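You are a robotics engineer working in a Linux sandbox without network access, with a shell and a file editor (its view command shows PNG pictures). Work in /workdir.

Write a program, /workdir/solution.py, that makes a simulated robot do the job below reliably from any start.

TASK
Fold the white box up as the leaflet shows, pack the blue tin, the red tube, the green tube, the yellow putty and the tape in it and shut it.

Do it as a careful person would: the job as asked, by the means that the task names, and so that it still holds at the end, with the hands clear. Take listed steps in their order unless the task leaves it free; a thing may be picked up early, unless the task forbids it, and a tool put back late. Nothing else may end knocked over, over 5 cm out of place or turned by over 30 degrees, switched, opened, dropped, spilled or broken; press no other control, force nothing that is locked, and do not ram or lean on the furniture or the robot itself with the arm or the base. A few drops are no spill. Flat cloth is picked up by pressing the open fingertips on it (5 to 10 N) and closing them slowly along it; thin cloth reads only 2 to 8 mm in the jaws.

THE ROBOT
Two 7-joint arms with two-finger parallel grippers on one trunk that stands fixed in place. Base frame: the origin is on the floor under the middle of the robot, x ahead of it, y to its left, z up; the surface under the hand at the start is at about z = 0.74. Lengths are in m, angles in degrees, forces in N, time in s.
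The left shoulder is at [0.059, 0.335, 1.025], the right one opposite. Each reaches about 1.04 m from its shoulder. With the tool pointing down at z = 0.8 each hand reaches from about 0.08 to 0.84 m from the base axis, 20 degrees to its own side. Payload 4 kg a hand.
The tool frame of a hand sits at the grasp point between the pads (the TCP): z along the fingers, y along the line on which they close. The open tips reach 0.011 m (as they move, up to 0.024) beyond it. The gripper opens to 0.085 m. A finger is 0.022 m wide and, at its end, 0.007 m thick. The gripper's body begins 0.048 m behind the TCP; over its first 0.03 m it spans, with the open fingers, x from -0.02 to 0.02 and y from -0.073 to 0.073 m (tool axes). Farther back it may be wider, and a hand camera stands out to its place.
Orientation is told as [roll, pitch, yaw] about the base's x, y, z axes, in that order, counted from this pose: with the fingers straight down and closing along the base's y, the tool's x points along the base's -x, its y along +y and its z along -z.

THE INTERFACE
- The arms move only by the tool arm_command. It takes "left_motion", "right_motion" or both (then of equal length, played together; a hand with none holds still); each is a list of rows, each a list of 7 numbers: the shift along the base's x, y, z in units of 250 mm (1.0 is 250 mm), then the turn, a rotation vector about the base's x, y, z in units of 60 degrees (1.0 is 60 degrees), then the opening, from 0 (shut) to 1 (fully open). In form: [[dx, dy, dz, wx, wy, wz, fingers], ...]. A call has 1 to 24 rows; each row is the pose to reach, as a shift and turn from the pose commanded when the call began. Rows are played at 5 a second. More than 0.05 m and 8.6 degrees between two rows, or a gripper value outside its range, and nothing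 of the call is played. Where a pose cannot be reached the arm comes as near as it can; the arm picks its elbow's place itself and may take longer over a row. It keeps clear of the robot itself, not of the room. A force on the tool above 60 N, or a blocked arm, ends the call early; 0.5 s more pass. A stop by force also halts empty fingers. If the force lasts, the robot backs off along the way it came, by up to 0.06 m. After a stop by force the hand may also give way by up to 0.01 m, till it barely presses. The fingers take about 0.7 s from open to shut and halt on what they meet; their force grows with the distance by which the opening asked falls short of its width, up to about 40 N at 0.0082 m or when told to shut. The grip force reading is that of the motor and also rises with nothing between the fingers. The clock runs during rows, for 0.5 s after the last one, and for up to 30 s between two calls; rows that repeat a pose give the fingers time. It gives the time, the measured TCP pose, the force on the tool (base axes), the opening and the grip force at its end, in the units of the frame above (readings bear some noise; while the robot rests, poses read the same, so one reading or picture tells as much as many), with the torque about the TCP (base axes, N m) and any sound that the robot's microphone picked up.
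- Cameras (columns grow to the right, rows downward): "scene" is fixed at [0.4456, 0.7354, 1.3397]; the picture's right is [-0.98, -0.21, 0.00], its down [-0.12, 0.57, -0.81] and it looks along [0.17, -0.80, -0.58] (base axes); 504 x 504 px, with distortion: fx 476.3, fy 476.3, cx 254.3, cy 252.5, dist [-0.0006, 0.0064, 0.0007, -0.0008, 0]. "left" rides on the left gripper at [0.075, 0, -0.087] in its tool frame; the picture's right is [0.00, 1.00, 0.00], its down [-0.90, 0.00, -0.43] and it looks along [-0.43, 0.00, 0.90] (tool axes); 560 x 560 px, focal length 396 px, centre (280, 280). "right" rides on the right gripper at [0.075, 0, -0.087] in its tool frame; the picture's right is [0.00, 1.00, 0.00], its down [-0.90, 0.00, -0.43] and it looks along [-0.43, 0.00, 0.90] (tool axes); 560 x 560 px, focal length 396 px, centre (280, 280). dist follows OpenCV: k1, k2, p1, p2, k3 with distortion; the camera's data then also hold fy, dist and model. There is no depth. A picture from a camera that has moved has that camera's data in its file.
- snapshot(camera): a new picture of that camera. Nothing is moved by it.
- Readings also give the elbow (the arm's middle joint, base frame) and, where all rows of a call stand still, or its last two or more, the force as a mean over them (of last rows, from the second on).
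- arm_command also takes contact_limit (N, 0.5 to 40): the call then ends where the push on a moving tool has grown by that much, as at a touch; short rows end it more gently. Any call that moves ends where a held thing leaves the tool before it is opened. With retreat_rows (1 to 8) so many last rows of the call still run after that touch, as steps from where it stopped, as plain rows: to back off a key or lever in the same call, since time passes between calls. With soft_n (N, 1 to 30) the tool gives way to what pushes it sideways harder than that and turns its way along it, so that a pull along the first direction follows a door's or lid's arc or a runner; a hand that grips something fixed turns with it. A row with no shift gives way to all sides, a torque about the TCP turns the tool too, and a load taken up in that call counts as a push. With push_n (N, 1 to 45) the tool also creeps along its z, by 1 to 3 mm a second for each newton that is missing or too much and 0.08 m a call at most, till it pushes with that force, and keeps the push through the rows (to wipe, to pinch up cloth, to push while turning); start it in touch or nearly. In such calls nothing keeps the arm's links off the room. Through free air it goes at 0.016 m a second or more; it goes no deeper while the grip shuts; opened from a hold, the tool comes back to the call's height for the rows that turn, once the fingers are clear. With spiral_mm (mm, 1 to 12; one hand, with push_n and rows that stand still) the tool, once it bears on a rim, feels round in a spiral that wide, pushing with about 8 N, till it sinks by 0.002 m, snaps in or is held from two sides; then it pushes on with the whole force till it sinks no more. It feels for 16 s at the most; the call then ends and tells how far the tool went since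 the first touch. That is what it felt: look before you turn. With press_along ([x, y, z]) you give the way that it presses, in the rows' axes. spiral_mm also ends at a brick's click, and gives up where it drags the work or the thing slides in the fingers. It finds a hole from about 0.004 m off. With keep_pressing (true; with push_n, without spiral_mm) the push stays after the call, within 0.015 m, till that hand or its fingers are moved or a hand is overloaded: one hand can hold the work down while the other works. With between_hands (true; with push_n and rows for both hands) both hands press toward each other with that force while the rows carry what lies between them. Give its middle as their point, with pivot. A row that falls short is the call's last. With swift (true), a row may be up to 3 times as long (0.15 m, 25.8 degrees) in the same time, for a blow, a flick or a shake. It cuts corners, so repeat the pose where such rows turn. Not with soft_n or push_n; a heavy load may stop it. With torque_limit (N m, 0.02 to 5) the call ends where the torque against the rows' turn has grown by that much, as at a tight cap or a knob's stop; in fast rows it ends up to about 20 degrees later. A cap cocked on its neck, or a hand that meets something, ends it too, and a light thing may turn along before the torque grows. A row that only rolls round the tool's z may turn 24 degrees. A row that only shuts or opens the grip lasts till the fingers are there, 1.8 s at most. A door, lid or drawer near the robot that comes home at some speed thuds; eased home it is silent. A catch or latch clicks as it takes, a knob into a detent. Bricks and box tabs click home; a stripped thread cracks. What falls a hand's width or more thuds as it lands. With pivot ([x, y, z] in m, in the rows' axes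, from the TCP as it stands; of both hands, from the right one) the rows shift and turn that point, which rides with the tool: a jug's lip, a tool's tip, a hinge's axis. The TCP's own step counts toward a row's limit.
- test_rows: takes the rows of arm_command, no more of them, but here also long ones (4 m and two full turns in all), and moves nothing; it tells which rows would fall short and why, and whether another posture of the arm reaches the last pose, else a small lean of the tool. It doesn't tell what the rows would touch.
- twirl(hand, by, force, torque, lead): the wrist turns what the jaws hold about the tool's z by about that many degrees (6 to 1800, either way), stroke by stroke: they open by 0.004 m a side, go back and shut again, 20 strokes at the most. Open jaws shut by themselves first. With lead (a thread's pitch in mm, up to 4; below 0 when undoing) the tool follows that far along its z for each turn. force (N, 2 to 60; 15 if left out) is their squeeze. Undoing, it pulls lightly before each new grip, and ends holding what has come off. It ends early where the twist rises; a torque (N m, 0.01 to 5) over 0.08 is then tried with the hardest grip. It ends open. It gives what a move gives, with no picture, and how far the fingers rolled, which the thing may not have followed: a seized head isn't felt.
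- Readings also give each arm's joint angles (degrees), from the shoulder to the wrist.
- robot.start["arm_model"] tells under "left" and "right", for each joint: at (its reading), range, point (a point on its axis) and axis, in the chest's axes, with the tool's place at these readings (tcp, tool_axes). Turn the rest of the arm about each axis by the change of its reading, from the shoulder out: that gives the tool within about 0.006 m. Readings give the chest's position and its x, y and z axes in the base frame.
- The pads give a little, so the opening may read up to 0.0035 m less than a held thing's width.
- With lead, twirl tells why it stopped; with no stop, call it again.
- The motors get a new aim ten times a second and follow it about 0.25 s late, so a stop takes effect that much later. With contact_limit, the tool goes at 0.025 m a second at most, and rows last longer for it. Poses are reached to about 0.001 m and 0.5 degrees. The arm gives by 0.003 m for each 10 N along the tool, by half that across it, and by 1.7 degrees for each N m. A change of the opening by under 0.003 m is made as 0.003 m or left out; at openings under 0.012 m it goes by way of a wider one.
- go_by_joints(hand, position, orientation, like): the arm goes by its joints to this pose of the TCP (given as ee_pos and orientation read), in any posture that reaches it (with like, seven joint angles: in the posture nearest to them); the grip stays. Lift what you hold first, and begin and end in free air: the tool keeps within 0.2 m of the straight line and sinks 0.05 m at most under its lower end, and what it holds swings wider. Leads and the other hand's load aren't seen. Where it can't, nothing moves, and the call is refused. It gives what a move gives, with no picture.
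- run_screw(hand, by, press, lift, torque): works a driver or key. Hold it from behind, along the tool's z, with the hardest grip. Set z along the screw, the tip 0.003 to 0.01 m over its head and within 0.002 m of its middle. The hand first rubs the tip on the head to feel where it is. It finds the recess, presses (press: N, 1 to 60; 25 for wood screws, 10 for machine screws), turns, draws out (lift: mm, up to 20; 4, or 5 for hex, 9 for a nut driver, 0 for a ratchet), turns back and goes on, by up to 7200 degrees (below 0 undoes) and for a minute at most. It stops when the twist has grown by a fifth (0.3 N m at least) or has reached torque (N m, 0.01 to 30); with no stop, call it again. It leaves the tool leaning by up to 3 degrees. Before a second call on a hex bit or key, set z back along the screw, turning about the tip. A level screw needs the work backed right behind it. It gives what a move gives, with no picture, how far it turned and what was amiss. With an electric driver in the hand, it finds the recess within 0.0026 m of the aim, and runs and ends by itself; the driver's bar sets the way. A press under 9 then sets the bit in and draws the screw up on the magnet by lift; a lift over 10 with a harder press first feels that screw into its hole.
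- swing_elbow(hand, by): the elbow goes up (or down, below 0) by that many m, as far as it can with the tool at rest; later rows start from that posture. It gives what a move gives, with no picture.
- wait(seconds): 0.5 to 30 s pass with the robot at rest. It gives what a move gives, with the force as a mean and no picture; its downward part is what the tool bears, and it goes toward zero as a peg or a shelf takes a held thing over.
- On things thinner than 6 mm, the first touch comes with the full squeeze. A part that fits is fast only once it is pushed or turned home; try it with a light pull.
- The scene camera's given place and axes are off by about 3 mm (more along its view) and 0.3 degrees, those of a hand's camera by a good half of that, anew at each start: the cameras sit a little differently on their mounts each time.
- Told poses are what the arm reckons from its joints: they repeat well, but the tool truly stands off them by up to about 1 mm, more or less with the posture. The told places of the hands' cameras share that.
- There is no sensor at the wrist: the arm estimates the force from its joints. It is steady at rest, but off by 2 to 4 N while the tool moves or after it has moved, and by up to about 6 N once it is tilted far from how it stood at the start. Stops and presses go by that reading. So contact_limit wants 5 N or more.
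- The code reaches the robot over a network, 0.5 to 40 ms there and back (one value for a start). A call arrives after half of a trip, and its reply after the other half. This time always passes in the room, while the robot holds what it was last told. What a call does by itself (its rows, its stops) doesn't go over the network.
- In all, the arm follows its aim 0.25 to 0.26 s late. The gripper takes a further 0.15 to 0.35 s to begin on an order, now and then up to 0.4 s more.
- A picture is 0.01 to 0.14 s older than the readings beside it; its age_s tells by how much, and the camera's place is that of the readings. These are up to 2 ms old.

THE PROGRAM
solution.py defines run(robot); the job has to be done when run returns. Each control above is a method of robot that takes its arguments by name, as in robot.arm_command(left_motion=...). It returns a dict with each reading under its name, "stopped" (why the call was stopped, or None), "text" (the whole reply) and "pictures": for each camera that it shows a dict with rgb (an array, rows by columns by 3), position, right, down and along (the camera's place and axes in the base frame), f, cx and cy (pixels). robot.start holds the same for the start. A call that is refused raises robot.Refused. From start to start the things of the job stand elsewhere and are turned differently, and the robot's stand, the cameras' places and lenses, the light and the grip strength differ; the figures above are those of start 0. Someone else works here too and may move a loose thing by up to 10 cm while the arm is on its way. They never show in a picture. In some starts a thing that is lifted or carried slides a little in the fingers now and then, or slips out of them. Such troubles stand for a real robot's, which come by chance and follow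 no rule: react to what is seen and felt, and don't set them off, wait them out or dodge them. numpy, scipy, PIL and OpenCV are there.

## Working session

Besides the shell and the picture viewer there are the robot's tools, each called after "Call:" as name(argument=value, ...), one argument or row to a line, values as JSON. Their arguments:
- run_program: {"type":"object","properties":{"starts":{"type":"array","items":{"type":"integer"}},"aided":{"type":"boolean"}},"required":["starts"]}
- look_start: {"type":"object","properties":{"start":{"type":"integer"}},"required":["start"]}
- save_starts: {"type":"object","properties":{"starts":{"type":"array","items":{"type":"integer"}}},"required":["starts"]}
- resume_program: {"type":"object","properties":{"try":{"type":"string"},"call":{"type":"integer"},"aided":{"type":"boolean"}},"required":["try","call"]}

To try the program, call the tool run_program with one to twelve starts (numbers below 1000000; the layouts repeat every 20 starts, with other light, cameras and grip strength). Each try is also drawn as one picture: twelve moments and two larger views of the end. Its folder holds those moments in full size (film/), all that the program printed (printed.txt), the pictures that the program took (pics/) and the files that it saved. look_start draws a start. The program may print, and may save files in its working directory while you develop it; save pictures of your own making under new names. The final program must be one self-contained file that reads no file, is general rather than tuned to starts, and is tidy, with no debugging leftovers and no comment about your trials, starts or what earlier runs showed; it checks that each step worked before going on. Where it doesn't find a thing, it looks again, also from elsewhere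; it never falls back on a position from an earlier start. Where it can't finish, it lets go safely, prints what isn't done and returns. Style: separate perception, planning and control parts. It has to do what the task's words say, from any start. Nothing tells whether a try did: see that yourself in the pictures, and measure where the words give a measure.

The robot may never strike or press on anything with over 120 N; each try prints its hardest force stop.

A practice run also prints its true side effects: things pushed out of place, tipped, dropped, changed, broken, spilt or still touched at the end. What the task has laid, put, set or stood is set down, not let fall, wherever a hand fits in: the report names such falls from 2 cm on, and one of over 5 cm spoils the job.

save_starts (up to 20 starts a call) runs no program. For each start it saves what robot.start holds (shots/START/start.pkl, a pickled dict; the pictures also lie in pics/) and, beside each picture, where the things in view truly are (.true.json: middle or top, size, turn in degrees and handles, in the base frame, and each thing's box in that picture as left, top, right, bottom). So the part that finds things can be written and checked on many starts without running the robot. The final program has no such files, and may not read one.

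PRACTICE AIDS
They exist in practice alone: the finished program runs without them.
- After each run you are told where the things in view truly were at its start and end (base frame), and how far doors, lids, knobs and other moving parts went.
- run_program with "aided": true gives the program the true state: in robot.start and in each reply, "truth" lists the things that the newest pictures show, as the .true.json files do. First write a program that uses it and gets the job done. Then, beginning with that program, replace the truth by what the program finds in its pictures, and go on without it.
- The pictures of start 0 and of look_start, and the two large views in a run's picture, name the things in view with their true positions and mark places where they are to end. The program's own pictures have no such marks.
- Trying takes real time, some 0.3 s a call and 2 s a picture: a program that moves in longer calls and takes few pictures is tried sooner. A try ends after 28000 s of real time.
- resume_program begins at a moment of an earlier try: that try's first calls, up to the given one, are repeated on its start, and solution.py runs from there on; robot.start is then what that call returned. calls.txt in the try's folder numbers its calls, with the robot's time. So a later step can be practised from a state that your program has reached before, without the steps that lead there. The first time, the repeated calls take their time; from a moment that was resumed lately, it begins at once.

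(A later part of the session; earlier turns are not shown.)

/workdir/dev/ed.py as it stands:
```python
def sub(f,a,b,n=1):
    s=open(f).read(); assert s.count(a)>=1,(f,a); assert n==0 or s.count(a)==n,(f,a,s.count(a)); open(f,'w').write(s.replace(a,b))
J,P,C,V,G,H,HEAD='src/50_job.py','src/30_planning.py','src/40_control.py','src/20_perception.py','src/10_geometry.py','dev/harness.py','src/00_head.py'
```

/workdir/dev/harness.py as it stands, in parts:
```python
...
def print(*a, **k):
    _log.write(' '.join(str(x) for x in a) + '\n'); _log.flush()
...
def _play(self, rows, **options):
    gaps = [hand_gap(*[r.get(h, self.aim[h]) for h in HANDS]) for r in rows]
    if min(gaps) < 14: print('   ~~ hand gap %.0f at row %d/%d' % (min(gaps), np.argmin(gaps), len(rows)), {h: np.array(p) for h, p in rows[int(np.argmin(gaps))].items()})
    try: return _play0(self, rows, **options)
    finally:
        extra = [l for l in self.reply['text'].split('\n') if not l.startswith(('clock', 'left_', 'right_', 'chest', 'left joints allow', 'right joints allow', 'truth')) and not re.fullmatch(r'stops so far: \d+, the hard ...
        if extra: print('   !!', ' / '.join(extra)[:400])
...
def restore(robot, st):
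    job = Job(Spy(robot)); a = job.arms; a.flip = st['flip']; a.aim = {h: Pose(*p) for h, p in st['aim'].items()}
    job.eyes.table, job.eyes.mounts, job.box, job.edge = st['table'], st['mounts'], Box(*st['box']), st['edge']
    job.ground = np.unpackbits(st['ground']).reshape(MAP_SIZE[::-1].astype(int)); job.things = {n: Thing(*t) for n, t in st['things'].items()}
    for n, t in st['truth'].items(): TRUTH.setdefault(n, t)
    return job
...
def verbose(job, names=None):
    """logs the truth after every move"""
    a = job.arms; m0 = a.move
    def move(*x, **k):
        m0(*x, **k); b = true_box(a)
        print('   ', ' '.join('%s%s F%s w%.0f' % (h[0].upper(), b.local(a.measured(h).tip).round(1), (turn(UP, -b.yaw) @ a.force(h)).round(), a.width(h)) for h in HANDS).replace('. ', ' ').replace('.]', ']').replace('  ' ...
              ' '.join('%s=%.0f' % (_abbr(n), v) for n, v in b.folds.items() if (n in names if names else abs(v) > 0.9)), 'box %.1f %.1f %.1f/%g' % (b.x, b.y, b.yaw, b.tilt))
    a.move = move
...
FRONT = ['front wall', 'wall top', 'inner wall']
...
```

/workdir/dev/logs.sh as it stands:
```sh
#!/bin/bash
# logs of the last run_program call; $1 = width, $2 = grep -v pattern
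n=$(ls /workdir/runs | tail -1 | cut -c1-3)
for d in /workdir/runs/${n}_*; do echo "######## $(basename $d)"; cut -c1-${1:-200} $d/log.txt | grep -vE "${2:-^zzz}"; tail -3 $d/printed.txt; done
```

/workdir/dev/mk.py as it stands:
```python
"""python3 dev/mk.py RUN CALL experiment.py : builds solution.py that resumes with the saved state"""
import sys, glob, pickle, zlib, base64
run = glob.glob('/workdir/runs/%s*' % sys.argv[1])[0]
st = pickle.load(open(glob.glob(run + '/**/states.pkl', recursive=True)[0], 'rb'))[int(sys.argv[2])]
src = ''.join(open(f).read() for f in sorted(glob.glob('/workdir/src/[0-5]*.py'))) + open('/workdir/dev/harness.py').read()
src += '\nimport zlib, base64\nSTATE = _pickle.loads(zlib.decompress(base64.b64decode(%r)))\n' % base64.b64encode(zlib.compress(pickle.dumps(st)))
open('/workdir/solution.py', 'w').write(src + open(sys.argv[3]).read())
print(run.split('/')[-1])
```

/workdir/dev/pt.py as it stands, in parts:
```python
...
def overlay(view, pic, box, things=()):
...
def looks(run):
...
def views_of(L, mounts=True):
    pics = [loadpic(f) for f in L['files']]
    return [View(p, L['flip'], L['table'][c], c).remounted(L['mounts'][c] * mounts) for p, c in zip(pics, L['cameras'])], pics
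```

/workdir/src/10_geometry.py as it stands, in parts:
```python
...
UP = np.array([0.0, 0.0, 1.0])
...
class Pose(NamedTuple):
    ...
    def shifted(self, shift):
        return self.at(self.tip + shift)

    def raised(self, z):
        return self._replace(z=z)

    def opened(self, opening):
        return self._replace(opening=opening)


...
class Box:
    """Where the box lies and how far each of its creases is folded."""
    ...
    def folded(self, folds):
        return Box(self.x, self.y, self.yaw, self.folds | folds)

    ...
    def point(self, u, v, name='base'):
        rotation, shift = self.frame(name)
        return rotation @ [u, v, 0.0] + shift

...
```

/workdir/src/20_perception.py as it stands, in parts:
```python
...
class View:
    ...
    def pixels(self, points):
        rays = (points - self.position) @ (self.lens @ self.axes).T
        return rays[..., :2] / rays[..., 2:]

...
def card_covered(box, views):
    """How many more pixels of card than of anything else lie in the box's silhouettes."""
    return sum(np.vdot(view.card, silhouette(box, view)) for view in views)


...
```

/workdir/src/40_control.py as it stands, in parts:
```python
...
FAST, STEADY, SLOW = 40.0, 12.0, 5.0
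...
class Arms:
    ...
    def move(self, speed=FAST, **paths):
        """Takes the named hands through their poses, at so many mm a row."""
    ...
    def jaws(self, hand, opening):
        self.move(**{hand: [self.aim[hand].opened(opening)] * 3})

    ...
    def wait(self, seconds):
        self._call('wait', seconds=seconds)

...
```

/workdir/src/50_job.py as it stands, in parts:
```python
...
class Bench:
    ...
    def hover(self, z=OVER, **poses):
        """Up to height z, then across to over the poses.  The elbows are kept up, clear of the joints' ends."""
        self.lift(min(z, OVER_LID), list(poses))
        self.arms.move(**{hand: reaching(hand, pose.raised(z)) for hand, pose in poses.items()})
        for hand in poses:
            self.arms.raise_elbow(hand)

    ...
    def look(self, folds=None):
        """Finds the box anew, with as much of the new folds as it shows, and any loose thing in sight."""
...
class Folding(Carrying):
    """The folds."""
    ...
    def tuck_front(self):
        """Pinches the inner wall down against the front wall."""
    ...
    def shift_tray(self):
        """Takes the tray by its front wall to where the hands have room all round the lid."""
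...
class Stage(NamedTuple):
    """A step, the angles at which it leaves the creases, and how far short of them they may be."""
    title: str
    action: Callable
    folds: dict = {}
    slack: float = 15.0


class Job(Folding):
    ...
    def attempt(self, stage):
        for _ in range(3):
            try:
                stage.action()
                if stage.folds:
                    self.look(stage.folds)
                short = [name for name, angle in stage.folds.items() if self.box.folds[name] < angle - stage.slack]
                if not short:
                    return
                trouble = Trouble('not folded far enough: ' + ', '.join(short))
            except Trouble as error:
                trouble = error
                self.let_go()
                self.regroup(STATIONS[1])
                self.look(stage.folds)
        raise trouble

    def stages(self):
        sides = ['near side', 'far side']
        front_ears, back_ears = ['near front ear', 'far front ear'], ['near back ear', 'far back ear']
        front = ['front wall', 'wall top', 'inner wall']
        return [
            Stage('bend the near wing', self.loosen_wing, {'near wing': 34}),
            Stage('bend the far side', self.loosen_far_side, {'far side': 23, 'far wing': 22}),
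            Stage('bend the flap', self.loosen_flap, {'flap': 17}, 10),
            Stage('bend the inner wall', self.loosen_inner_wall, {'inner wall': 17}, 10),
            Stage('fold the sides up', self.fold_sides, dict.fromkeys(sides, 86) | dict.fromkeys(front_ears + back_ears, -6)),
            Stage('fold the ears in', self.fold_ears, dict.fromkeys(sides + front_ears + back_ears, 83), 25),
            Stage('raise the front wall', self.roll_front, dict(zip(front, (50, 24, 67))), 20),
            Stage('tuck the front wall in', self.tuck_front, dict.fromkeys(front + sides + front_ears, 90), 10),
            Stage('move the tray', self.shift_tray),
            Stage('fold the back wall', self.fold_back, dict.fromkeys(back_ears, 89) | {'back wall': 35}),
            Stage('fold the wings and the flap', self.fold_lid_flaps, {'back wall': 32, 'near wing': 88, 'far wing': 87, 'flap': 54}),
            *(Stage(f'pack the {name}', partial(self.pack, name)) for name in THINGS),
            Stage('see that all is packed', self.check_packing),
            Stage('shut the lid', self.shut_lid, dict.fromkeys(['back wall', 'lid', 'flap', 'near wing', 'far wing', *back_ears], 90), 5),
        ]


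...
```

Call:
run_program(
  starts=[5,8,16,18],
  aided=true,
)

```text
start 5: the program ran to its end; ended at 1184 s after 645 calls; force stops 0; side effects: none; picture: runs/049_start5/film.png
truly, at the start (base frame, m): white box middle [0.448, 0.22, 0.741], turned 152.0 degrees; blue tin middle [0.51, 0.501, 0.749], turned -8.0 degrees; white box inside top [0.448, 0.219, 0.742], turned 152.0 degrees; red tube middle [0.368, 0.442, 0.748], turned -17.0 degrees; green tube middle [0.474, -0.214, 0.748], turned 30.0 degrees; yellow putty middle [0.458, -0.099, 0.748], turned -54.0 degrees; tape middle [0.71, -0.189, 0.749], turned 7.0 degrees; white box left lid wing middle [0.44, -0.001, 0.741], turned to 0.0 degrees (shut 90.0, open 0.0); white box inner wall middle [0.521, 0.356, 0.741], turned to -0.0 degrees (shut 90.0, open 0.0); white box right front ear middle [0.403, 0.359, 0.741], turned to -0.0 degrees (shut 90.0, open 0.0); white box wall top middle [0.508, 0.332, 0.741], turned to -0.0 degrees (shut 90.0, open 0.0); white box front wall middle [0.495, 0.308, 0.741], turned to -0.0 degrees (shut 90.0, open 0.0); white box left back ear middle [0.495, 0.083, 0.741], turned to 0.0 degrees (shut 90.0, open 0.0); frame thumb nut middle [0.498, 0.58, 0.746], turned -90.0 degrees; frame thumb nut middle [0.552, 0.58, 0.746], turned -90.0 degrees; white box lid flap middle [0.314, -0.033, 0.741], turned to 0.0 degrees (shut 90.0, open 0.0)
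truly, at the end (base frame, m): white box middle [0.41, 0.091, 0.741], turned -179.0 degrees; white box inside top [0.41, 0.09, 0.742], turned -179.0 degrees; white box wall top middle [0.408, 0.164, 0.79], turned to 86.6 degrees (shut 90.0, open 0.0); white box lid middle [0.41, 0.085, 0.79], turned to 92.0 degrees (shut 90.0, open 0.0); white box lid flap middle [0.408, 0.157, 0.771], turned to 87.6 degrees (shut 90.0, open 0.0); white box front wall middle [0.408, 0.167, 0.766], turned to 89.4 degrees (shut 90.0, open 0.0); white box inner wall middle [0.408, 0.161, 0.766], turned to 92.6 degrees (shut 90.0, open 0.0); white box back wall middle [0.412, 0.014, 0.766], turned to 87.4 degrees (shut 90.0, open 0.0); white box left back ear middle [0.466, 0.02, 0.765], turned to 89.4 degrees (shut 90.0, open 0.0); white box left front ear middle [0.46, 0.165, 0.766], turned to 89.6 degrees (shut 90.0, open 0.0); white box left lid wing middle [0.488, 0.09, 0.772], turned to 87.8 degrees (shut 90.0, open 0.0); white box left side middle [0.491, 0.093, 0.766], turned to 89.7 degrees (shut 90.0, open 0.0); white box right lid wing middle [0.332, 0.086, 0.772], turned to 89.1 degrees (shut 90.0, open 0.0); white box right side middle [0.328, 0.089, 0.766], turned to 89.1 degrees (shut 90.0, open 0.0); box leaflet middle [0.752, 0.209, 0.873], turned -98.0 degrees
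truly, parts that move: white box left lid wing turns from 90 (shut) to 0 (open) degrees: 0 at the start, 0 to 144.4 on the way, 87.8 at the end; white box inner wall turns from 90 (shut) to 0 (open) degrees: -0 at the start, -0 to 123.1 on the way, 92.6 at the end; white box right front ear turns from 90 (shut) to 0 (open) degrees: -0 at the start, -19.3 to 143.7 on the way, 89.6 at the end; white box wall top turns from 90 (shut) to 0 (open) degrees: -0 at the start, -4 to 90.3 on the way, 86.6 at the end; white box front wall turns from 90 (shut) to 0 (open) degrees: -0 at the start, -2.5 to 90.8 on the way, 89.4 at the end; white box left back ear turns from 90 (shut) to 0 (open) degrees: 0 at the start, -14.1 to 151.3 on the way, 89.4 at the end; white box lid flap turns from 90 (shut) to 0 (open) degrees: 0 at the start, 0 to 110.3 on the way, 87.6 at the end; white box lid turns from 90 (shut) to 0 (open) degrees: -0 at the start, -0.7 to 92 on the way, 92 at the end

start 8: the program ran to its end; ended at 1145 s after 631 calls; force stops 0; side effects: none; picture: runs/049_start8/film.png
truly, at the start (base frame, m): white box middle [0.557, 0.173, 0.741], turned 159.0 degrees; blue tin middle [0.632, 0.479, 0.749], turned -177.0 degrees; white box inside top [0.557, 0.171, 0.742], turned 159.0 degrees; red tube middle [0.482, 0.393, 0.748], turned -7.0 degrees; green tube middle [0.486, -0.141, 0.748], turned -12.0 degrees; yellow putty middle [0.675, -0.058, 0.748], turned -104.0 degrees; tape middle [0.606, -0.209, 0.749], turned -114.0 degrees; white box lid flap middle [0.454, -0.095, 0.741], turned to 0.0 degrees (shut 90.0, open 0.0); white box left lid wing middle [0.575, -0.047, 0.741], turned to 0.0 degrees (shut 90.0, open 0.0);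 white box lid middle [0.487, -0.01, 0.741], turned to -0.0 degrees (shut 90.0, open 0.0); white box right front ear middle [0.495, 0.306, 0.741], turned to -0.0 degrees (shut 90.0, open 0.0); white box inner wall middle [0.612, 0.316, 0.741], turned to -0.0 degrees (shut 90.0, open 0.0); white box left back ear middle [0.62, 0.042, 0.741], turned to 0.0 degrees (shut 90.0, open 0.0); white box wall top middle [0.603, 0.291, 0.741], turned to -0.0 degrees (shut 90.0, open 0.0); white box right lid wing middle [0.396, 0.022, 0.741], turned to 0.0 degrees (shut 90.0, open 0.0); white box back wall middle [0.521, 0.079, 0.741], turned to -0.0 degrees (shut 90.0, open 0.0)
truly, at the end (base frame, m): white box inside top [0.512, 0.084, 0.742], turned -179.0 degrees; white box lid middle [0.512, 0.079, 0.79], turned to 92.1 degrees (shut 90.0, open 0.0); white box wall top middle [0.51, 0.158, 0.79], turned to 86.2 degrees (shut 90.0, open 0.0); white box lid flap middle [0.511, 0.151, 0.771], turned to 87.5 degrees (shut 90.0, open 0.0); white box inner wall middle [0.51, 0.155, 0.766], turned to 92.9 degrees (shut 90.0, open 0.0); white box left lid wing middle [0.59, 0.084, 0.772], turned to 87.7 degrees (shut 90.0, open 0.0); white box right lid wing middle [0.434, 0.081, 0.772], turned to 89.0 degrees (shut 90.0, open 0.0); white box front wall middle [0.51, 0.161, 0.766], turned to 89.4 degrees (shut 90.0, open 0.0); white box left side middle [0.593, 0.087, 0.766], turned to 89.3 degrees (shut 90.0, open 0.0); white box right side middle [0.43, 0.083, 0.766], turned to 89.1 degrees (shut 90.0, open 0.0); white box back wall middle [0.513, 0.008, 0.766], turned to 87.4 degrees (shut 90.0, open 0.0); white box left back ear middle [0.568, 0.013, 0.766], turned to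 89.4 degrees (shut 90.0, open 0.0); easel upright middle [0.577, -0.365, 0.748], turned -90.0 degrees; easel upright middle [0.577, -0.417, 0.748], turned -90.0 degrees; box leaflet middle [0.914, 0.141, 0.873], turned -89.0 degrees
truly, parts that move: white box lid flap turns from 90 (shut) to 0 (open) degrees: 0 at the start, 0 to 106.6 on the way, 87.5 at the end; white box left lid wing turns from 90 (shut) to 0 (open) degrees: 0 at the start, 0 to 145.8 on the way, 87.7 at the end; white box lid turns from 90 (shut) to 0 (open) degrees: -0 at the start, -0.9 to 92.1 on the way, 92.1 at the end; white box right front ear turns from 90 (shut) to 0 (open) degrees: -0 at the start, -14.5 to 144.3 on the way, 89.6 at the end; white box inner wall turns from 90 (shut) to 0 (open) degrees: -0 at the start, -0 to 124.2 on the way, 92.9 at the end; white box left back ear turns from 90 (shut) to 0 (open) degrees: 0 at the start, -17.2 to 150.6 on the way, 89.4 at the end; white box wall top turns from 90 (shut) to 0 (open) degrees: -0 at the start, -3 to 90.5 on the way, 86.2 at the end; white box right lid wing turns from 90 (shut) to 0 (open) degrees: 0 at the start, 0 to 149.4 on the way, 89 at the end

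start 16: the program ran to its end; ended at 1180 s after 665 calls; force stops 0; side effects: none; picture: runs/049_start16/film.png
truly, at the start (base frame, m): white box middle [0.551, 0.129, 0.741], turned -18.0 degrees; blue tin middle [0.36, 0.273, 0.749], turned 99.0 degrees; white box inside top [0.552, 0.13, 0.742], turned -18.0 degrees; red tube middle [0.546, 0.428, 0.748], turned 2.0 degrees; green tube middle [0.458, -0.073, 0.748], turned 34.0 degrees; yellow putty middle [0.667, -0.252, 0.748], turned 38.0 degrees; tape middle [0.42, -0.267, 0.749], turned 46.0 degrees; white box left back ear middle [0.482, 0.256, 0.741], turned to 0.0 degrees (shut 90.0, open 0.0); white box left side middle [0.451, 0.162, 0.741], turned to -0.0 degrees (shut 90.0, open 0.0); white box back wall middle [0.583, 0.224, 0.741], turned to -0.0 degrees (shut 90.0, open 0.0); white box left lid wing middle [0.522, 0.348, 0.741], turned to 0.0 degrees (shut 90.0, open 0.0); white box lid middle [0.612, 0.315, 0.741], turned to 0.0 degrees (shut 90.0, open 0.0); white box inner wall middle [0.503, -0.017, 0.741], turned to -0.0 degrees (shut 90.0, open 0.0); white box left front ear middle [0.419, 0.065, 0.741], turned to -0.0 degrees (shut 90.0, open 0.0); white box wall top middle [0.512, 0.008, 0.741], turned to -0.0 degrees (shut 90.0, open 0.0); white box right back ear middle [0.682, 0.19, 0.741], turned to 0.0 degrees (shut 90.0, open 0.0)
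truly, at the end (base frame, m): white box inside top [0.41, -0.083, 0.742], turned 0.0 degrees; white box lid middle [0.41, -0.078, 0.791], turned to 91.7 degrees (shut 90.0, open 0.0); white box wall top middle [0.41, -0.158, 0.79], turned to 86.0 degrees (shut 90.0, open 0.0); white box lid flap middle [0.41, -0.151, 0.772], turned to 87.9 degrees (shut 90.0, open 0.0); white box left lid wing middle [0.332, -0.082, 0.772], turned to 88.4 degrees (shut 90.0, open 0.0); white box right lid wing middle [0.488, -0.082, 0.772], turned to 87.8 degrees (shut 90.0, open 0.0); white box inner wall middle [0.41, -0.155, 0.766], turned to 93.1 degrees (shut 90.0, open 0.0); white box front wall middle [0.41, -0.161, 0.766], turned to 89.4 degrees (shut 90.0, open 0.0); white box right front ear middle [0.462, -0.158, 0.766], turned to 89.6 degrees (shut 90.0, open 0.0); white box left side middle [0.328, -0.084, 0.766], turned to 89.1 degrees (shut 90.0, open 0.0); white box right side middle [0.491, -0.085, 0.766], turned to 89.4 degrees (shut 90.0, open 0.0); white box back wall middle [0.41, -0.008, 0.766], turned to 87.4 degrees (shut 90.0, open 0.0); white box right back ear middle [0.465, -0.012, 0.766], turned to 89.4 degrees (shut 90.0, open 0.0); easel upright middle [0.477, -0.365, 0.748], turned -90.0 degrees; easel upright middle [0.477, -0.417, 0.748], turned -90.0 degrees
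truly, parts that move: white box left back ear turns from 90 (shut) to 0 (open) degrees: 0 at the start, -18.6 to 150.8 on the way, 89.4 at the end; white box left side turns from 90 (shut) to 0 (open) degrees: -0 at the start, -0 to 143.8 on the way, 89.1 at the end; white box back wall turns from 90 (shut) to 0 (open) degrees: -0 at the start, -2.1 to 90.5 on the way, 87.4 at the end; white box left lid wing turns from 90 (shut) to 0 (open) degrees: 0 at the start, 0 to 148.2 on the way, 88.4 at the end; white box lid turns from 90 (shut) to 0 (open) degrees: 0 at the start, -1.4 to 91.7 on the way, 91.7 at the end; white box inner wall turns from 90 (shut) to 0 (open) degrees: -0 at the start, -0 to 123.6 on the way, 93.1 at the end; white box left front ear turns from 90 (shut) to 0 (open) degrees: -0 at the start, -18.6 to 142.6 on the way, 89.6 at the end; white box wall top turns from 90 (shut) to 0 (open) degrees: -0 at the start, -3 to 90.4 on the way, 86 at the end

start 18: the program ran to its end; ended at 1245 s after 703 calls; force stops 0; side effects: none; picture: runs/049_start18/film.png
truly, at the start (base frame, m): white box middle [0.58, 0.115, 0.741], turned 166.0 degrees; blue tin middle [0.678, 0.314, 0.749], turned 13.0 degrees; white box inside top [0.579, 0.113, 0.742], turned 166.0 degrees; red tube middle [0.561, 0.33, 0.748], turned -36.0 degrees; green tube middle [0.515, -0.257, 0.748], turned 25.0 degrees; yellow putty middle [0.643, -0.217, 0.748], turned -23.0 degrees; tape middle [0.742, -0.082, 0.749], turned -68.0 degrees; white box lid flap middle [0.511, -0.164, 0.741], turned to 0.0 degrees (shut 90.0, open 0.0); white box lid middle [0.533, -0.075, 0.741], turned to 0.0 degrees (shut 90.0, open 0.0); white box left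 lid wing middle [0.625, -0.101, 0.741], turned to 0.0 degrees (shut 90.0, open 0.0); white box right lid wing middle [0.439, -0.055, 0.741], turned to 0.0 degrees (shut 90.0, open 0.0); white box right front ear middle [0.502, 0.239, 0.741], turned to -0.0 degrees (shut 90.0, open 0.0); white box back wall middle [0.556, 0.018, 0.741], turned to -0.0 degrees (shut 90.0, open 0.0); white box left back ear middle [0.658, -0.007, 0.741], turned to 0.0 degrees (shut 90.0, open 0.0); white box right side middle [0.477, 0.14, 0.741], turned to -0.0 degrees (shut 90.0, open 0.0); white box right back ear middle [0.454, 0.044, 0.741], turned to 0.0 degrees (shut 90.0, open 0.0)
truly, at the end (base frame, m): white box inside top [0.51, 0.086, 0.742], turned -178.0 degrees; white box lid middle [0.51, 0.081, 0.79], turned to 92.1 degrees (shut 90.0, open 0.0); white box wall top middle [0.507, 0.161, 0.79], turned to 81.2 degrees (shut 90.0, open 0.0); white box lid flap middle [0.507, 0.154, 0.771], turned to 87.5 degrees (shut 90.0, open 0.0); white box inner wall middle [0.507, 0.158, 0.767], turned to 97.9 degrees (shut 90.0, open 0.0); white box left lid wing middle [0.588, 0.088, 0.772], turned to 87.7 degrees (shut 90.0, open 0.0); white box right lid wing middle [0.432, 0.082, 0.772], turned to 87.8 degrees (shut 90.0, open 0.0); white box front wall middle [0.507, 0.164, 0.766], turned to 89.5 degrees (shut 90.0, open 0.0); white box left front ear middle [0.559, 0.163, 0.766], turned to 89.6 degrees (shut 90.0, open 0.0); white box left side middle [0.592, 0.091, 0.766], turned to 89.1 degrees (shut 90.0, open 0.0); white box right side middle [0.428, 0.084, 0.766], turned to 89.1 degrees (shut 90.0, open 0.0); white box back wall middle [0.513, 0.011, 0.766], turned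 to 87.4 degrees (shut 90.0, open 0.0); white box left back ear middle [0.568, 0.017, 0.766], turned to 89.4 degrees (shut 90.0, open 0.0); box leaflet middle [0.942, -0.02, 0.873], turned -94.0 degrees
truly, parts that move: white box lid flap turns from 90 (shut) to 0 (open) degrees: 0 at the start, 0 to 106.6 on the way, 87.5 at the end; white box lid turns from 90 (shut) to 0 (open) degrees: 0 at the start, -0.9 to 92.1 on the way, 92.1 at the end; white box left lid wing turns from 90 (shut) to 0 (open) degrees: 0 at the start, 0 to 144.4 on the way, 87.7 at the end; white box right lid wing turns from 90 (shut) to 0 (open) degrees: 0 at the start, 0 to 147.4 on the way, 87.8 at the end; white box right front ear turns from 90 (shut) to 0 (open) degrees: -0 at the start, -12.3 to 143.1 on the way, 89.6 at the end; white box back wall turns from 90 (shut) to 0 (open) degrees: -0 at the start, -1.6 to 90.5 on the way, 87.4 at the end; white box left back ear turns from 90 (shut) to 0 (open) degrees: 0 at the start, -17.9 to 149.5 on the way, 89.4 at the end; white box right side turns from 90 (shut) to 0 (open) degrees: -0 at the start, -0 to 141.7 on the way, 89.1 at the end
```

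```bash
cd /workdir && python3 dev/sum.py
```

```text
######## 049_start16
survey flip -1.0 box [ 551.5 -128.8  198.1] err [ 0.1 -0.9  0.1] edge 300.1 [l_wing 28] c bR c c rR c c gL c c tL c (112,-32,186.0/0) (92,12,180.0/0) (93,13,180.0/0) [l_far_side 160] . [l_flap 186] . [l_inner_wall 211] . .
[sides 254] . [ears 296] . NS=82 NFE=84 NBE=83 FS=81 FFE=83 FBE=82 [roll_front 348] !left . [tuck_front 379] !left CLICK+CLICK . FRONT=89 TOP=89 INNER=90 NS=89 NFE=90 FS=89 FFE=90 [shift_tray 418] (108,85,180.0/0)
[back 431]
  ~~ hand gap 13 at row 10/13 {'right': ([ 357.6, 39.9, 15.5, -180.1, 2. , -13. , 0. ])}
  ~~ hand gap 13 at row 0/14 {'right': ([ 357.6, 39.9, 15.5, -180.1, 2. , -13. , 0. ])}
 . BACK~59(35) [lid_flaps 486] . BACK~30 FLAP=54 NW=88 FW=86
[blue 522] c bR c z11 err -0.6 -2.6 0 [red 539] c rR c [green 557] c gL c [yellow 574] c yL c [tape 592] c tL
  TROUBLE in pack : the tape is not in the jaws call 602 {'left': ([454.1, 303.3, 2. , 150. , 0. , 0. , 34. ]), 'right': ([ 410.1, -470. , 170. , -180. , 0. , 0. , 85. ])}
 . [tape 615] c tL c
[check_packing 631] . [shut_lid 638] (110,85,180.1/0) BACK~87 LID=92 FLAP=88 NBE~89 NW=88 FBE~89 FW=88
  The box is folded, packed and shut.
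 [end 665 real 592 cpu 39]
######## 049_start18
survey flip 1.0 box [579.7 114.7 166.2] err [-0.4 -0.9 -0.1] edge 398.0 [l_wing 46] c bL c c rL c c gR c cx2 yR c (94,19,179.5/0) (95,19,179.5/0) [l_far_side 165] . [l_flap 191] . . [l_inner_wall 234] .
[sides 260] . [ears 303] . NS=80 NFE=85 NBE=84 FS=82 FFE=83 FBE=82 [roll_front 356] . TOP=18(24) [tuck_front 386] CLICK+CLICK . FRONT=89 TOP=84(90) INNER=95 NS=89 NFE=90 FS=89 FFE=90 [shift_tray 425] (107,86,180.1/0)
[back 438]
  ~~ hand gap 14 at row 10/13 {'right': ([ 455.2, 40.6, 15.5, -180.3, 1.9, -13. , 0. ])}
  ~~ hand gap 14 at row 0/14 {'right': ([ 455.2, 40.6, 15.5, -180.3, 1.9, -13. , 0. ])}
 . BACK~61(35) [lid_flaps 494] . BACK~32 FLAP=54 NW=88 FW=86
[blue 530] c bL c [red 547] c rL c [green 564] c gR c [yellow 582] c yR cx2 [tape 603] c tR[0, 7] c c tR
  TROUBLE in pack : the tape is not in the jaws call 629 {'left': ([508., 470., 170., 180., 0., 0., 85.]), 'right': ([ 694.9, -126. , 2. , -150. , 0. , 0. , 34. ])}
 . [tape 642] cx2 c tR c
[check_packing 669] . [shut_lid 676] (112,88,182.4/0) TOP=81(90) BACK=87 LID=92 FLAP=88 NBE~89 NW=88 FBE~89 FW=88
  The box is folded, packed and shut.
 [end 703 real 645 cpu 56]
######## 049_start5
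survey flip 1.0 box [448.4 219.9 152.1] err [-0.5  0.2  0.1] edge 298.6 [l_wing 34] c gR c c yR c (124,118,166.1/0) (95,19,180.3/0) (95,19,180.4/0) [l_far_side 130] . [l_flap 156] . . [l_inner_wall 200] .
[sides 225] . [ears 266] . NS=82 NFE=85 NBE=83 FS=82 FFE=84 FBE=83 [roll_front 318] !left . [tuck_front 349] !left CLICK+CLICK . FRONT=89 TOP=89 INNER=90 NS=89 NFE=90 FS=89 FFE=90 [shift_tray 388] (108,85,180.0/0)
[back 401]
  ~~ hand gap 13 at row 10/13 {'right': ([ 356.1, 41.5, 15.5, -180. , 2. , -13. , 0. ])}
  ~~ hand gap 13 at row 0/14 {'right': ([ 356.1, 41.5, 15.5, -180. , 2. , -13. , 0. ])}
 . e[0.7 3. -0.3] BACK~62(35) [lid_flaps 455] . BACK~32 FLAP=56 NW=89 FW=86
[blue 491] c bL c [red 507] c rL c [green 524] c gR c [yellow 542] c c yR c z11 err -2.6 -0.4 -1 [tape 566] c tR c
[check_packing 584] . [shut_lid 591]
  SHORT {'FLAP': 62}
 (112,90,181.6/0) BACK~87 LID=92 FLAP=88(62) NBE~89 NW=89 FBE~89 FW=88 [shut_lid 618] (111,91,181.5/0) BACK=87 LID=92 FLAP=88 NBE~89 NW~89 FBE=89 FW~88
  The box is folded, packed and shut.
 [end 645 real 610 cpu 42]
######## 049_start8
survey flip 1.0 box [557.2 172.6 159. ] err [ 0.2 -0.7 -0. ] edge 398.8 [l_wing 28] c gR c cx2 yR c c tR c (118,77,172.5/0) (94,15,180.2/0) (94,15,180.2/0) [l_far_side 147] . [l_flap 173] . . [l_inner_wall 216] .
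[sides 241] . [ears 284] . NS=82 NFE=85 NBE=83 FS=82 FFE=83 FBE=82 [roll_front 336] !left . [tuck_front 367] !left CLICK+CLICK . FRONT=89 TOP=89 INNER=90 NS=89 NFE=90 FS=89 FFE=90 [shift_tray 407] (109,84,180.1/0)
[back 420]
  ~~ hand gap 13 at row 10/13 {'right': ([ 457.6, 39.4, 15.5, -180. , 2. , -13. , 0. ])}
  ~~ hand gap 13 at row 0/14 {'right': ([ 457.6, 39.4, 15.5, -180. , 2. , -13. , 0. ])}
 . BACK~59(35) [lid_flaps 475] . BACK~30 FLAP=54 NW=89 FW=87
[blue 511] c bL c [red 527] c rL c [green 544] c gR c [yellow 562] c yR c z11 err -4.1 -1.5 -4 [tape 579] c tR c z11 err -2.9 0.5 0
[check_packing 597] . [shut_lid 604] (113,85,181.3/0) BACK~87 LID=92 FLAP=88 NBE~89 NW=89 FBE~89 FW=88
  The box is folded, packed and shut.
 [end 631 real 591 cpu 37]
```

```bash
cd /workdir && cp -r src snap/src_049 && grep -hE "tape|width" runs/049_start16/log.txt runs/049_start18/log.txt | grep -A1 -E "tape" | grep -vE "^--|^    b " | cut -c1-120 | tail -32; python3 - <<'E'
import sys; sys.path.insert(0,'dev')
exec(open('dev/pt.py').read())
row=[]
for L in looks('049_start5'):
    if L['kind']=='box' and L['step']=='shut_lid' and not row:
        vs,ps=views_of(L); b=Box(*L['found'])
        for v,p in zip(vs,ps):
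            c=v.pixels(b.point(0,0)).astype(int); w=(slice(max(c[1]-150,0),max(c[1]-150,0)+280),slice(max(c[0]-150,0),max(c[0]-150,0)+280))
            row+=[overlay(v,p,b)[w],cv2.cvtColor(((v.card+1)*127).astype(np.uint8),cv2.COLOR_GRAY2BGR)[w]]
        print([round(card_covered(b.folded({'flap':a}),vs)) for a in range(54,91,4)])
cv2.imwrite('tmp/m.png',np.hstack([cv2.resize(r,(380,380)) for r in row]))
E
```

```text
    close left tape 420 267 -46 z9 err 0.7 -0.1 0 
    carry tape left turn 180 lean [0. 0.] gap 12 to [454.1 304.    0. ] call 85
    width 44.1
    close left tape 454 304 -16 z9 err -0.2 -0.3 0 
    width 74.1
== pack tape call 592
    close left tape 454 304 -16 z9 err 0.1 -0.7 0 
    carry tape left turn 180 lean [0. 0.] gap 12 to [457.4 105.3   0.3] call 599
  TROUBLE in pack : the tape is not in the jaws call 602 {'left': array([454.1, 303.3,   2. , 150. ,   0. ,   0. ,  34. 
== pack tape call 615
    close left tape 478 239 -12 z9 err 0.7 -0.1 0 
    carry tape left turn 180 lean [0. 0.] gap 12 to [457.8 104.3   0.1] call 621
    width 43.3
    close left tape 457 104 19 z11 err -1.0 0.3 0 
    width 49.9
== pack tape call 603
    close right tape 742 -82 -68 z9 err -0.8 0.7 0 
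    carry tape right turn 180 lean [0. 7.] gap 12 to [ 696. -128.    0.] call 609
    width 46.3
    close right tape 696 -127 -126 z9 err -0.6 0.7 0 
    close right tape 696 -127 -126 z9 err -1.1 1.0 0 
    carry tape right turn 180 lean [0. 0.] gap 12 to [556.2 105.6   0.6] call 626
  TROUBLE in pack : the tape is not in the jaws call 629 {'left': array([508., 470., 170., 180.,   0.,   0.,  85.]), 'ri
== pack tape call 642
    close right tape 689 -187 -127 z9 err -0.5 0.0 0 views 2
    close right tape 689 -187 -127 z9 err -0.3 0.3 0 
    carry tape right turn 180 lean [0. 0.] gap 12 to [556.3 105.3   0.6] call 658
    width 42.5
    close right tape 558 107 -156 z11 err -1.9 0.4 0 
[46970, 47347, 47438, 47130, 47129, 47129, 47129, 47129, 47129, 47129]
```

View /workdir/tmp/m.png

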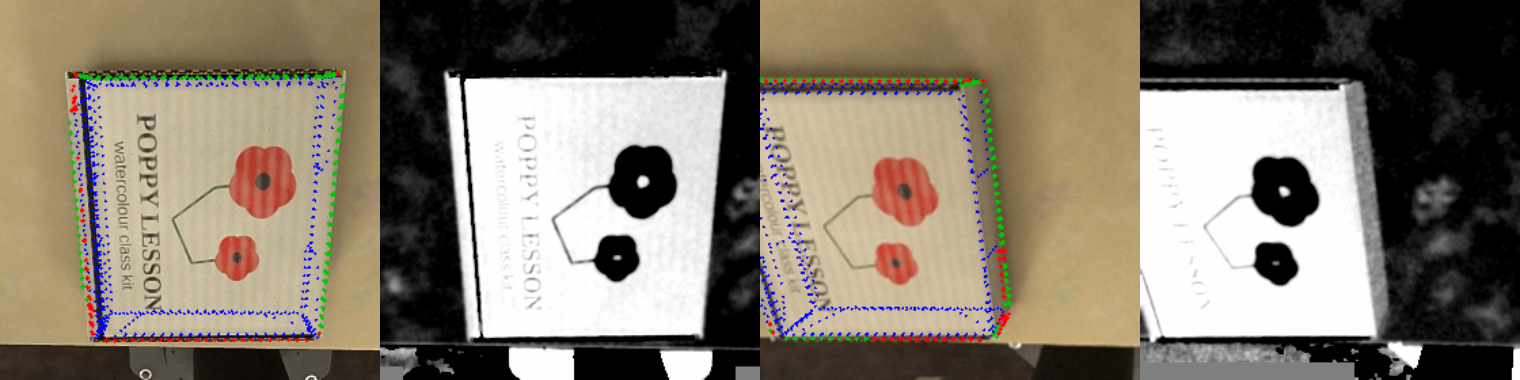

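```bash
cd /workdir && python3 - <<'E'
exec(open('dev/ed.py').read())
sub(J,'''    """A step, the angles at which it leaves the creases, and how far short of them they may be."""
    title: str
    action: Callable
    folds: dict = {}
    slack: float = 15.0
''','''    """A step, the angles at which it leaves the creases, how far short they may be, and the folds it hides."""
    title: str
    action: Callable
    folds: dict = {}
    slack: float = 15.0
    hidden: tuple = ()
''')
sub(J,'''                short = [name for name, angle in stage.folds.items() if self.box.folds[name] < angle - stage.slack]
''','''                short = [name for name, angle in stage.folds.items()
                         if self.box.folds[name] < angle - stage.slack and name not in stage.hidden]
''')
sub(J,'''dict.fromkeys(['back wall', 'lid', 'flap', 'near wing', 'far wing', *back_ears], 90), 5),''','''{'back wall': 88, 'lid': 92, 'flap': 88}, 7, ('flap',)),''')
sub(H,"if min(gaps) < 14","if min(gaps) < 11")
E
cat > dev/e1.py <<'E'

def seat(self):
    box, arms = self.box, self.arms
    verbose(self, FRONT)
    pinch = arms.aim['left'].opened(0)
    loose = pinch.opened(12.5).shifted(box.way(0, 1.5) + UP * 2)
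    way = [box.pose(30, 45, 0, -180), box.pose(52, -20, 0, -180, (14, 0)), box.pose(52, -71, 0, -180, (20, -12))]
    for pose in way:
        self.hover(right=pose)
    arms.heard = ''
    arms.move(SLOW, left=[loose] * 4)
    for z in (38, 37, 36):
        arms.move(3.0, right=[way[-1].raised(z)] * 2)
        arms.move(SLOW, left=[pinch] * 4)
        arms.move(SLOW, left=[loose] * 4)
    self.hover(right=way[1])
    self.hover(right=box.pose(0, 160, 0, -180))
    arms.jaws('left', 25)
Folding.seat_tabs = seat
def run(robot):
    job = restore(robot, STATE)
    job.tuck_front(); job.look(job.stages()[7].folds); job.shift_tray(); job.arms.wait(30); job.arms.jaws('left', 80)
E
python3 dev/mk.py 049_start18 386 dev/e1.py
```

```text
049_start18
```

Call:
resume_program(
  try="049_start18",
  call=386,
  aided=true,
)

```text
start 18: the program ran to its end; ended at 820 s after 61 calls; force stops 0; side effects: none; picture: runs/050_start18/film.png
truly, at the start (base frame, m): white box middle [0.58, 0.115, 0.741], turned 166.0 degrees; blue tin middle [0.678, 0.314, 0.749], turned 13.0 degrees; white box inside top [0.579, 0.113, 0.742], turned 166.0 degrees; red tube middle [0.561, 0.33, 0.748], turned -36.0 degrees; green tube middle [0.515, -0.257, 0.748], turned 25.0 degrees; yellow putty middle [0.643, -0.217, 0.748], turned -23.0 degrees; tape middle [0.742, -0.082, 0.749], turned -68.0 degrees; white box lid flap middle [0.511, -0.164, 0.741], turned to 0.0 degrees (shut 90.0, open 0.0); white box lid middle [0.533, -0.075, 0.741], turned to 0.0 degrees (shut 90.0, open 0.0); white box left lid wing middle [0.625, -0.101, 0.741], turned to 0.0 degrees (shut 90.0, open 0.0); white box right lid wing middle [0.439, -0.055, 0.741], turned to 0.0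 degrees (shut 90.0, open 0.0); white box right front ear middle [0.502, 0.239, 0.741], turned to -0.0 degrees (shut 90.0, open 0.0); white box back wall middle [0.556, 0.018, 0.741], turned to -0.0 degrees (shut 90.0, open 0.0); white box left back ear middle [0.658, -0.007, 0.741], turned to 0.0 degrees (shut 90.0, open 0.0); white box right side middle [0.477, 0.14, 0.741], turned to -0.0 degrees (shut 90.0, open 0.0); white box right back ear middle [0.454, 0.044, 0.741], turned to 0.0 degrees (shut 90.0, open 0.0)
truly, at the end (base frame, m): white box middle [0.505, 0.085, 0.741], turned -180.0 degrees; blue tin middle [0.684, 0.329, 0.749], turned 0.0 degrees; white box inside top [0.505, 0.083, 0.743], turned -180.0 degrees; red tube middle [0.564, 0.34, 0.748], turned -1.0 degrees; green tube middle [0.517, -0.356, 0.748], turned 0.0 degrees; yellow putty middle [0.685, -0.212, 0.748], turned 0.0 degrees; tape middle [0.742, -0.082, 0.749], turned -68.0 degrees; white box wall top middle [0.505, 0.158, 0.79], turned to 82.3 degrees (shut 90.0, open 0.0); white box right back ear middle [0.45, 0.009, 0.766], turned to 83.6 degrees (shut 90.0, open 0.0); white box left back ear middle [0.56, 0.008, 0.766], turned to 81.4 degrees (shut 90.0, open 0.0); white box right side middle [0.423, 0.085, 0.766], turned to 89.0 degrees (shut 90.0, open 0.0); white box left side middle [0.586, 0.085, 0.766], turned to 89.0 degrees (shut 90.0, open 0.0); white box inner wall middle [0.505, 0.154, 0.767], turned to 96.8 degrees (shut 90.0, open 0.0); white box front wall middle [0.505, 0.16, 0.766], turned to 89.5 degrees (shut 90.0, open 0.0); white box left front ear middle [0.557, 0.158, 0.766], turned to 89.6 degrees (shut 90.0, open 0.0); white box left lid wing middle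 [0.599, -0.114, 0.748], turned to 22.8 degrees (shut 90.0, open 0.0)
truly, parts that move: white box lid flap turns from 90 (shut) to 0 (open) degrees: 0 at the start, 0 to 54.2 on the way, 16.9 at the end; white box lid turns from 90 (shut) to 0 (open) degrees: 0 at the start, -0.9 to 2.6 on the way, 0 at the end; white box left lid wing turns from 90 (shut) to 0 (open) degrees: 0 at the start, 0 to 53 on the way, 22.8 at the end; white box right lid wing turns from 90 (shut) to 0 (open) degrees: 0 at the start, 0 to 60.5 on the way, 32.7 at the end; white box right front ear turns from 90 (shut) to 0 (open) degrees: -0 at the start, -12.3 to 143.1 on the way, 89.6 at the end; white box back wall turns from 90 (shut) to 0 (open) degrees: -0 at the start, -1.6 to 2.2 on the way, -0 at the end; white box left back ear turns from 90 (shut) to 0 (open) degrees: 0 at the start, -17.9 to 139.3 on the way, 81.4 at the end; white box right side turns from 90 (shut) to 0 (open) degrees: -0 at the start, -0 to 141.7 on the way, 89 at the end
```

```bash
cd /workdir && dev/logs.sh 150
```

```text
######## 050_start18
== tuck_front call 0
   !! stopped in row 5 (left hand): the held thing left the tool; the commanded pose is now the measured one
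    L[-38.6 -73 23.4] F[ 0 -1 6] w8 R[ 2.6 29.4 73.2] F[-0 -1 -1] w0 FRONT=90 TOP=56 INNER=122 box 500.3 21.7 180.0/0
    L[-38.6 -73 22.9] F[-0 -1 5] w8 R[32.2 44.8 74.1] F[-1 -3 0] w0 FRONT=90 TOP=57 INNER=122 box 500.4 21.6 180.0/0
    L[-38.8 -73 22.8] F[-1 -0 4] w8 R[ 55.7 -18.8 73.9] F[-2 -2 -2] w0 FRONT=90 TOP=58 INNER=122 box 500.3 21.6 180.0/0
    L[-38.7 -73.1 22.8] F[-1 -0 4] w8 R[ 56.3 -70.6 73.4] F[-1 -4 0] w0 FRONT=90 TOP=58 INNER=121 box 500.5 21.2 180.0/0
    L[-38.1 -71.2 22.2] F[-0 1 0] w13 R[ 55.9 -70.4 73.6] F[-1 -3 -1] w0 FRONT=90 TOP=52 INNER=119 box 500.4 21.6 180.1/0
    L[-38.9 -71.1 22.2] F[-1 -1 -2] w13 R[ 54.6 -73.3 55.1] F[ 5 1 32] w0 FRONT=89 TOP=75 INNER=97 box 501.0 22.0 181.0/2
    L[-38.3 -73.4 22 ] F[-3 -3 1] w8 R[ 55 -71.9 54.8] F[ 6 3 31] w0 FRONT=90 TOP=74 INNER=107 box 500.0 21.0 180.0/1
   !! heard: click, click
    L[-38.5 -72.4 22.3] F[-2 -3 -0] w13 R[ 54.9 -74 54.2] F[ 2 1 30] w0 FRONT=89 TOP=84 INNER=95 box 500.0 21.0 180.0/3
    L[-38.6 -72.5 22.2] F[-3 -3 -1] w13 R[ 54.8 -74.4 54.2] F[ 3 0 31] w0 FRONT=89 TOP=84 INNER=95 box 500.0 21.0 180.0/3
    L[-38.2 -73 20.7] F[-3 -1 -0] w8 R[ 54.3 -72.4 54.3] F[ 5 2 32] w0 FRONT=90 TOP=85 INNER=95 box 500.0 21.0 180.0/1
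    L[-38.1 -72.6 22.4] F[-2 -3 -1] w13 R[ 53.9 -75.1 54.4] F[ 2 -0 28] w0 FRONT=90 TOP=85 INNER=95 box 500.0 21.0 180.0/4
    L[-37 -73.2 22.4] F[-2 -3 -1] w13 R[ 55.2 -74.6 54.3] F[ 2 0 30] w0 FRONT=90 TOP=85 INNER=95 box 500.0 21.0 179.0/4
    L[-37.2 -73.2 21.2] F[-3 -2 2] w8 R[ 54.8 -71.9 54.1] F[ 4 4 31] w0 FRONT=90 TOP=85 INNER=95 box 500.0 21.0 179.0/1
    L[-36.9 -72.7 21.7] F[-3 -3 -2] w13 R[ 54.8 -74.7 54.2] F[ 3 0 29] w0 FRONT=90 TOP=85 INNER=95 box 500.0 21.0 179.0/4
    L[-38.4 -73.5 21.8] F[-3 0 -1] w13 R[ 55.7 -71.2 73.7] F[-2 -4 -0] w0 FRONT=89 TOP=84 INNER=95 box 499.1 20.2 179.1/0
    L[-38.5 -73.3 22 ] F[-4 1 -0] w13 R[ 54.8 -20.3 73.9] F[-1 -2 -0] w0 FRONT=89 TOP=84 INNER=95 box 499.1 20.2 179.1/0
    L[-38.5 -73.3 22.1] F[-2 -0 0] w13 R[ -3.3 158 73.8] F[-0 -2 -1] w0 FRONT=89 TOP=84 INNER=95 box 499.1 20.2 179.1/0
    L[-38.1 -73.3 22.9] F[-3 -0 -1] w25 R[ -3.3 158.3 73.5] F[-1 -1 1] w0 FRONT=89 TOP=84 INNER=95 box 499.1 20.2 179.1/0
    L[-38.5 -73.5 75.8] F[-3 -2 -2] w25 R[ -3.3 158.3 73.5] F[-2 -1 1] w0 FRONT=89 TOP=84 INNER=95 box 499.1 20.2 179.1/0
    L[-38.7 -72.8 169.8] F[-2 2 -0] w25 R[ -3.7 158.5 167.6] F[ 2 -3 1] w0 FRONT=89 TOP=84 INNER=95 box 499.1 20.2 179.1/0
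    L[ 1.6 3.4 259.9] F[-0 2 -0] w85 R[-29.9 191.6 258.4] F[-0 -2 -1] w85 FRONT=89 TOP=84 INNER=95 box 499.1 20.2 179.1/0
  look true 101 20 179.0/0 err [ 0.5  0.5 -0.2] FRONT=89 TOP=84(90) INNER=95(90) NS=89 NFE=90 FS=89 FFE=90 t=769
== shift_tray call 46
    L[-43.5 -71.6 75.1] F[-2 3 0] w25 R[-30.3 191 258.1] F[-1 -1 -1] w85 FRONT=89 TOP=84 INNER=95 box 498.9 20.1 179.0/0
    L[-43.4 -72.8 25 ] F[-1 -0 -2] w8 R[-30.3 190.4 258.1] F[-0 -1 -0] w85 FRONT=90 TOP=84 INNER=97 box 498.9 19.5 179.0/0
    L[-43.3 -72.9 24.6] F[-2 0 1] w8 R[-21.2 255.6 258.1] F[-1 -1 -0] w85 FRONT=90 TOP=84 INNER=97 box 504.8 84.2 179.9/0
    L[-43.4 -72.4 24.6] F[-2 0 0] w25 R[-21 256.2 258.1] F[-1 -1 -0] w85 FRONT=90 TOP=82 INNER=97 box 504.8 84.7 180.0/0
    L[-43.3 -72 76.1] F[-1 0 1] w25 R[-21 256.1 258 ] F[-1 -1 -0] w85 FRONT=90 TOP=82 INNER=97 box 504.8 84.7 180.0/0
    L[-43.2 -72.3 170.9] F[-1 -0 -2] w25 R[-21.1 256.1 258.1] F[ 1 -3 -1] w85 FRONT=90 TOP=82 INNER=97 box 504.8 84.7 180.0/0
    L[ -1.1 20.7 260.5] F[-1 -1 0] w85 R[-25.9 208.7 258.4] F[-1 -4 -0] w85 FRONT=90 TOP=82 INNER=97 box 504.8 84.7 180.0/0
  look true 107 85 180.0/0 err [ 0.7  0.2 -0.2]  t=787
    L[ -1.2 20.6 260.4] F[-1 -1 0] w80 R[-25.9 209 258.2] F[-1 -4 -0] w85 FRONT=90 TOP=82 INNER=97 box 504.8 84.7 180.0/0
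```

```bash
cd /workdir && python3 - <<'E'
exec(open('dev/ed.py').read())
sub(J,'''                break
        self.hover(right=way[1])
''','''                break
        level = box.pose(52, -71, 58, -180, (20, 6))
        arms.move(SLOW, right=[way[-1].raised(58), level])
        arms.move(3.0, right=[level.raised(40)] * 3)
        self.hover(right=way[1])
''')
E
cat > dev/e1.py <<'E'

def run(robot):
    job = restore(robot, STATE); s0 = job.seat_tabs; m0 = job.arms.move
    def seat(): verbose(job, FRONT); s0(); job.arms.move = m0
    job.seat_tabs = seat
    job.tuck_front(); job.look(job.stages()[7].folds); job.shift_tray(); job.arms.wait(30); job.arms.jaws('left', 80)
E
python3 dev/mk.py 049_start18 386 dev/e1.py
```

```text
049_start18
```

Call:
resume_program(
  try="049_start18",
  call=386,
  aided=true,
)

```text
start 18: the program ran to its end; ended at 820 s after 56 calls; force stops 0; side effects: none; picture: runs/051_start18/film.png
truly, at the start (base frame, m): white box middle [0.58, 0.115, 0.741], turned 166.0 degrees; blue tin middle [0.678, 0.314, 0.749], turned 13.0 degrees; white box inside top [0.579, 0.113, 0.742], turned 166.0 degrees; red tube middle [0.561, 0.33, 0.748], turned -36.0 degrees; green tube middle [0.515, -0.257, 0.748], turned 25.0 degrees; yellow putty middle [0.643, -0.217, 0.748], turned -23.0 degrees; tape middle [0.742, -0.082, 0.749], turned -68.0 degrees; white box lid flap middle [0.511, -0.164, 0.741], turned to 0.0 degrees (shut 90.0, open 0.0); white box lid middle [0.533, -0.075, 0.741], turned to 0.0 degrees (shut 90.0, open 0.0); white box left lid wing middle [0.625, -0.101, 0.741], turned to 0.0 degrees (shut 90.0, open 0.0); white box right lid wing middle [0.439, -0.055, 0.741], turned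 to 0.0 degrees (shut 90.0, open 0.0); white box right front ear middle [0.502, 0.239, 0.741], turned to -0.0 degrees (shut 90.0, open 0.0); white box back wall middle [0.556, 0.018, 0.741], turned to -0.0 degrees (shut 90.0, open 0.0); white box left back ear middle [0.658, -0.007, 0.741], turned to 0.0 degrees (shut 90.0, open 0.0); white box right side middle [0.477, 0.14, 0.741], turned to -0.0 degrees (shut 90.0, open 0.0); white box right back ear middle [0.454, 0.044, 0.741], turned to 0.0 degrees (shut 90.0, open 0.0)
truly, at the end (base frame, m): white box middle [0.506, 0.084, 0.741], turned -180.0 degrees; blue tin middle [0.684, 0.329, 0.749], turned 0.0 degrees; white box inside top [0.506, 0.083, 0.742], turned -180.0 degrees; red tube middle [0.564, 0.34, 0.748], turned -1.0 degrees; green tube middle [0.517, -0.356, 0.748], turned 0.0 degrees; yellow putty middle [0.685, -0.212, 0.748], turned 0.0 degrees; tape middle [0.742, -0.082, 0.749], turned -68.0 degrees; white box wall top middle [0.505, 0.157, 0.79], turned to 86.7 degrees (shut 90.0, open 0.0); white box right back ear middle [0.451, 0.008, 0.766], turned to 83.6 degrees (shut 90.0, open 0.0); white box left back ear middle [0.562, 0.008, 0.766], turned to 81.4 degrees (shut 90.0, open 0.0); white box right side middle [0.424, 0.084, 0.766], turned to 89.2 degrees (shut 90.0, open 0.0); white box left side middle [0.587, 0.085, 0.766], turned to 89.2 degrees (shut 90.0, open 0.0); white box inner wall middle [0.506, 0.154, 0.766], turned to 92.5 degrees (shut 90.0, open 0.0); white box front wall middle [0.505, 0.16, 0.766], turned to 89.4 degrees (shut 90.0, open 0.0); white box left front ear middle [0.558, 0.158, 0.766], turned to 89.6 degrees (shut 90.0, open 0.0); white box lid middle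 [0.507, -0.111, 0.741], turned to -0.0 degrees (shut 90.0, open 0.0)
truly, parts that move: white box lid flap turns from 90 (shut) to 0 (open) degrees: 0 at the start, 0 to 0 on the way, 0 at the end; white box lid turns from 90 (shut) to 0 (open) degrees: 0 at the start, 0 to 0 on the way, -0 at the end; white box left lid wing turns from 90 (shut) to 0 (open) degrees: 0 at the start, 0 to 0 on the way, 0 at the end; white box right lid wing turns from 90 (shut) to 0 (open) degrees: 0 at the start, 0 to 0 on the way, 0 at the end; white box right front ear turns from 90 (shut) to 0 (open) degrees: -0 at the start, -0 to 90 on the way, 89.6 at the end; white box back wall turns from 90 (shut) to 0 (open) degrees: -0 at the start, -0 to 0.2 on the way, -0 at the end; white box left back ear turns from 90 (shut) to 0 (open) degrees: 0 at the start, 0 to 81.5 on the way, 81.4 at the end; white box right side turns from 90 (shut) to 0 (open) degrees: -0 at the start, -0 to 89.2 on the way, 89.2 at the end
```

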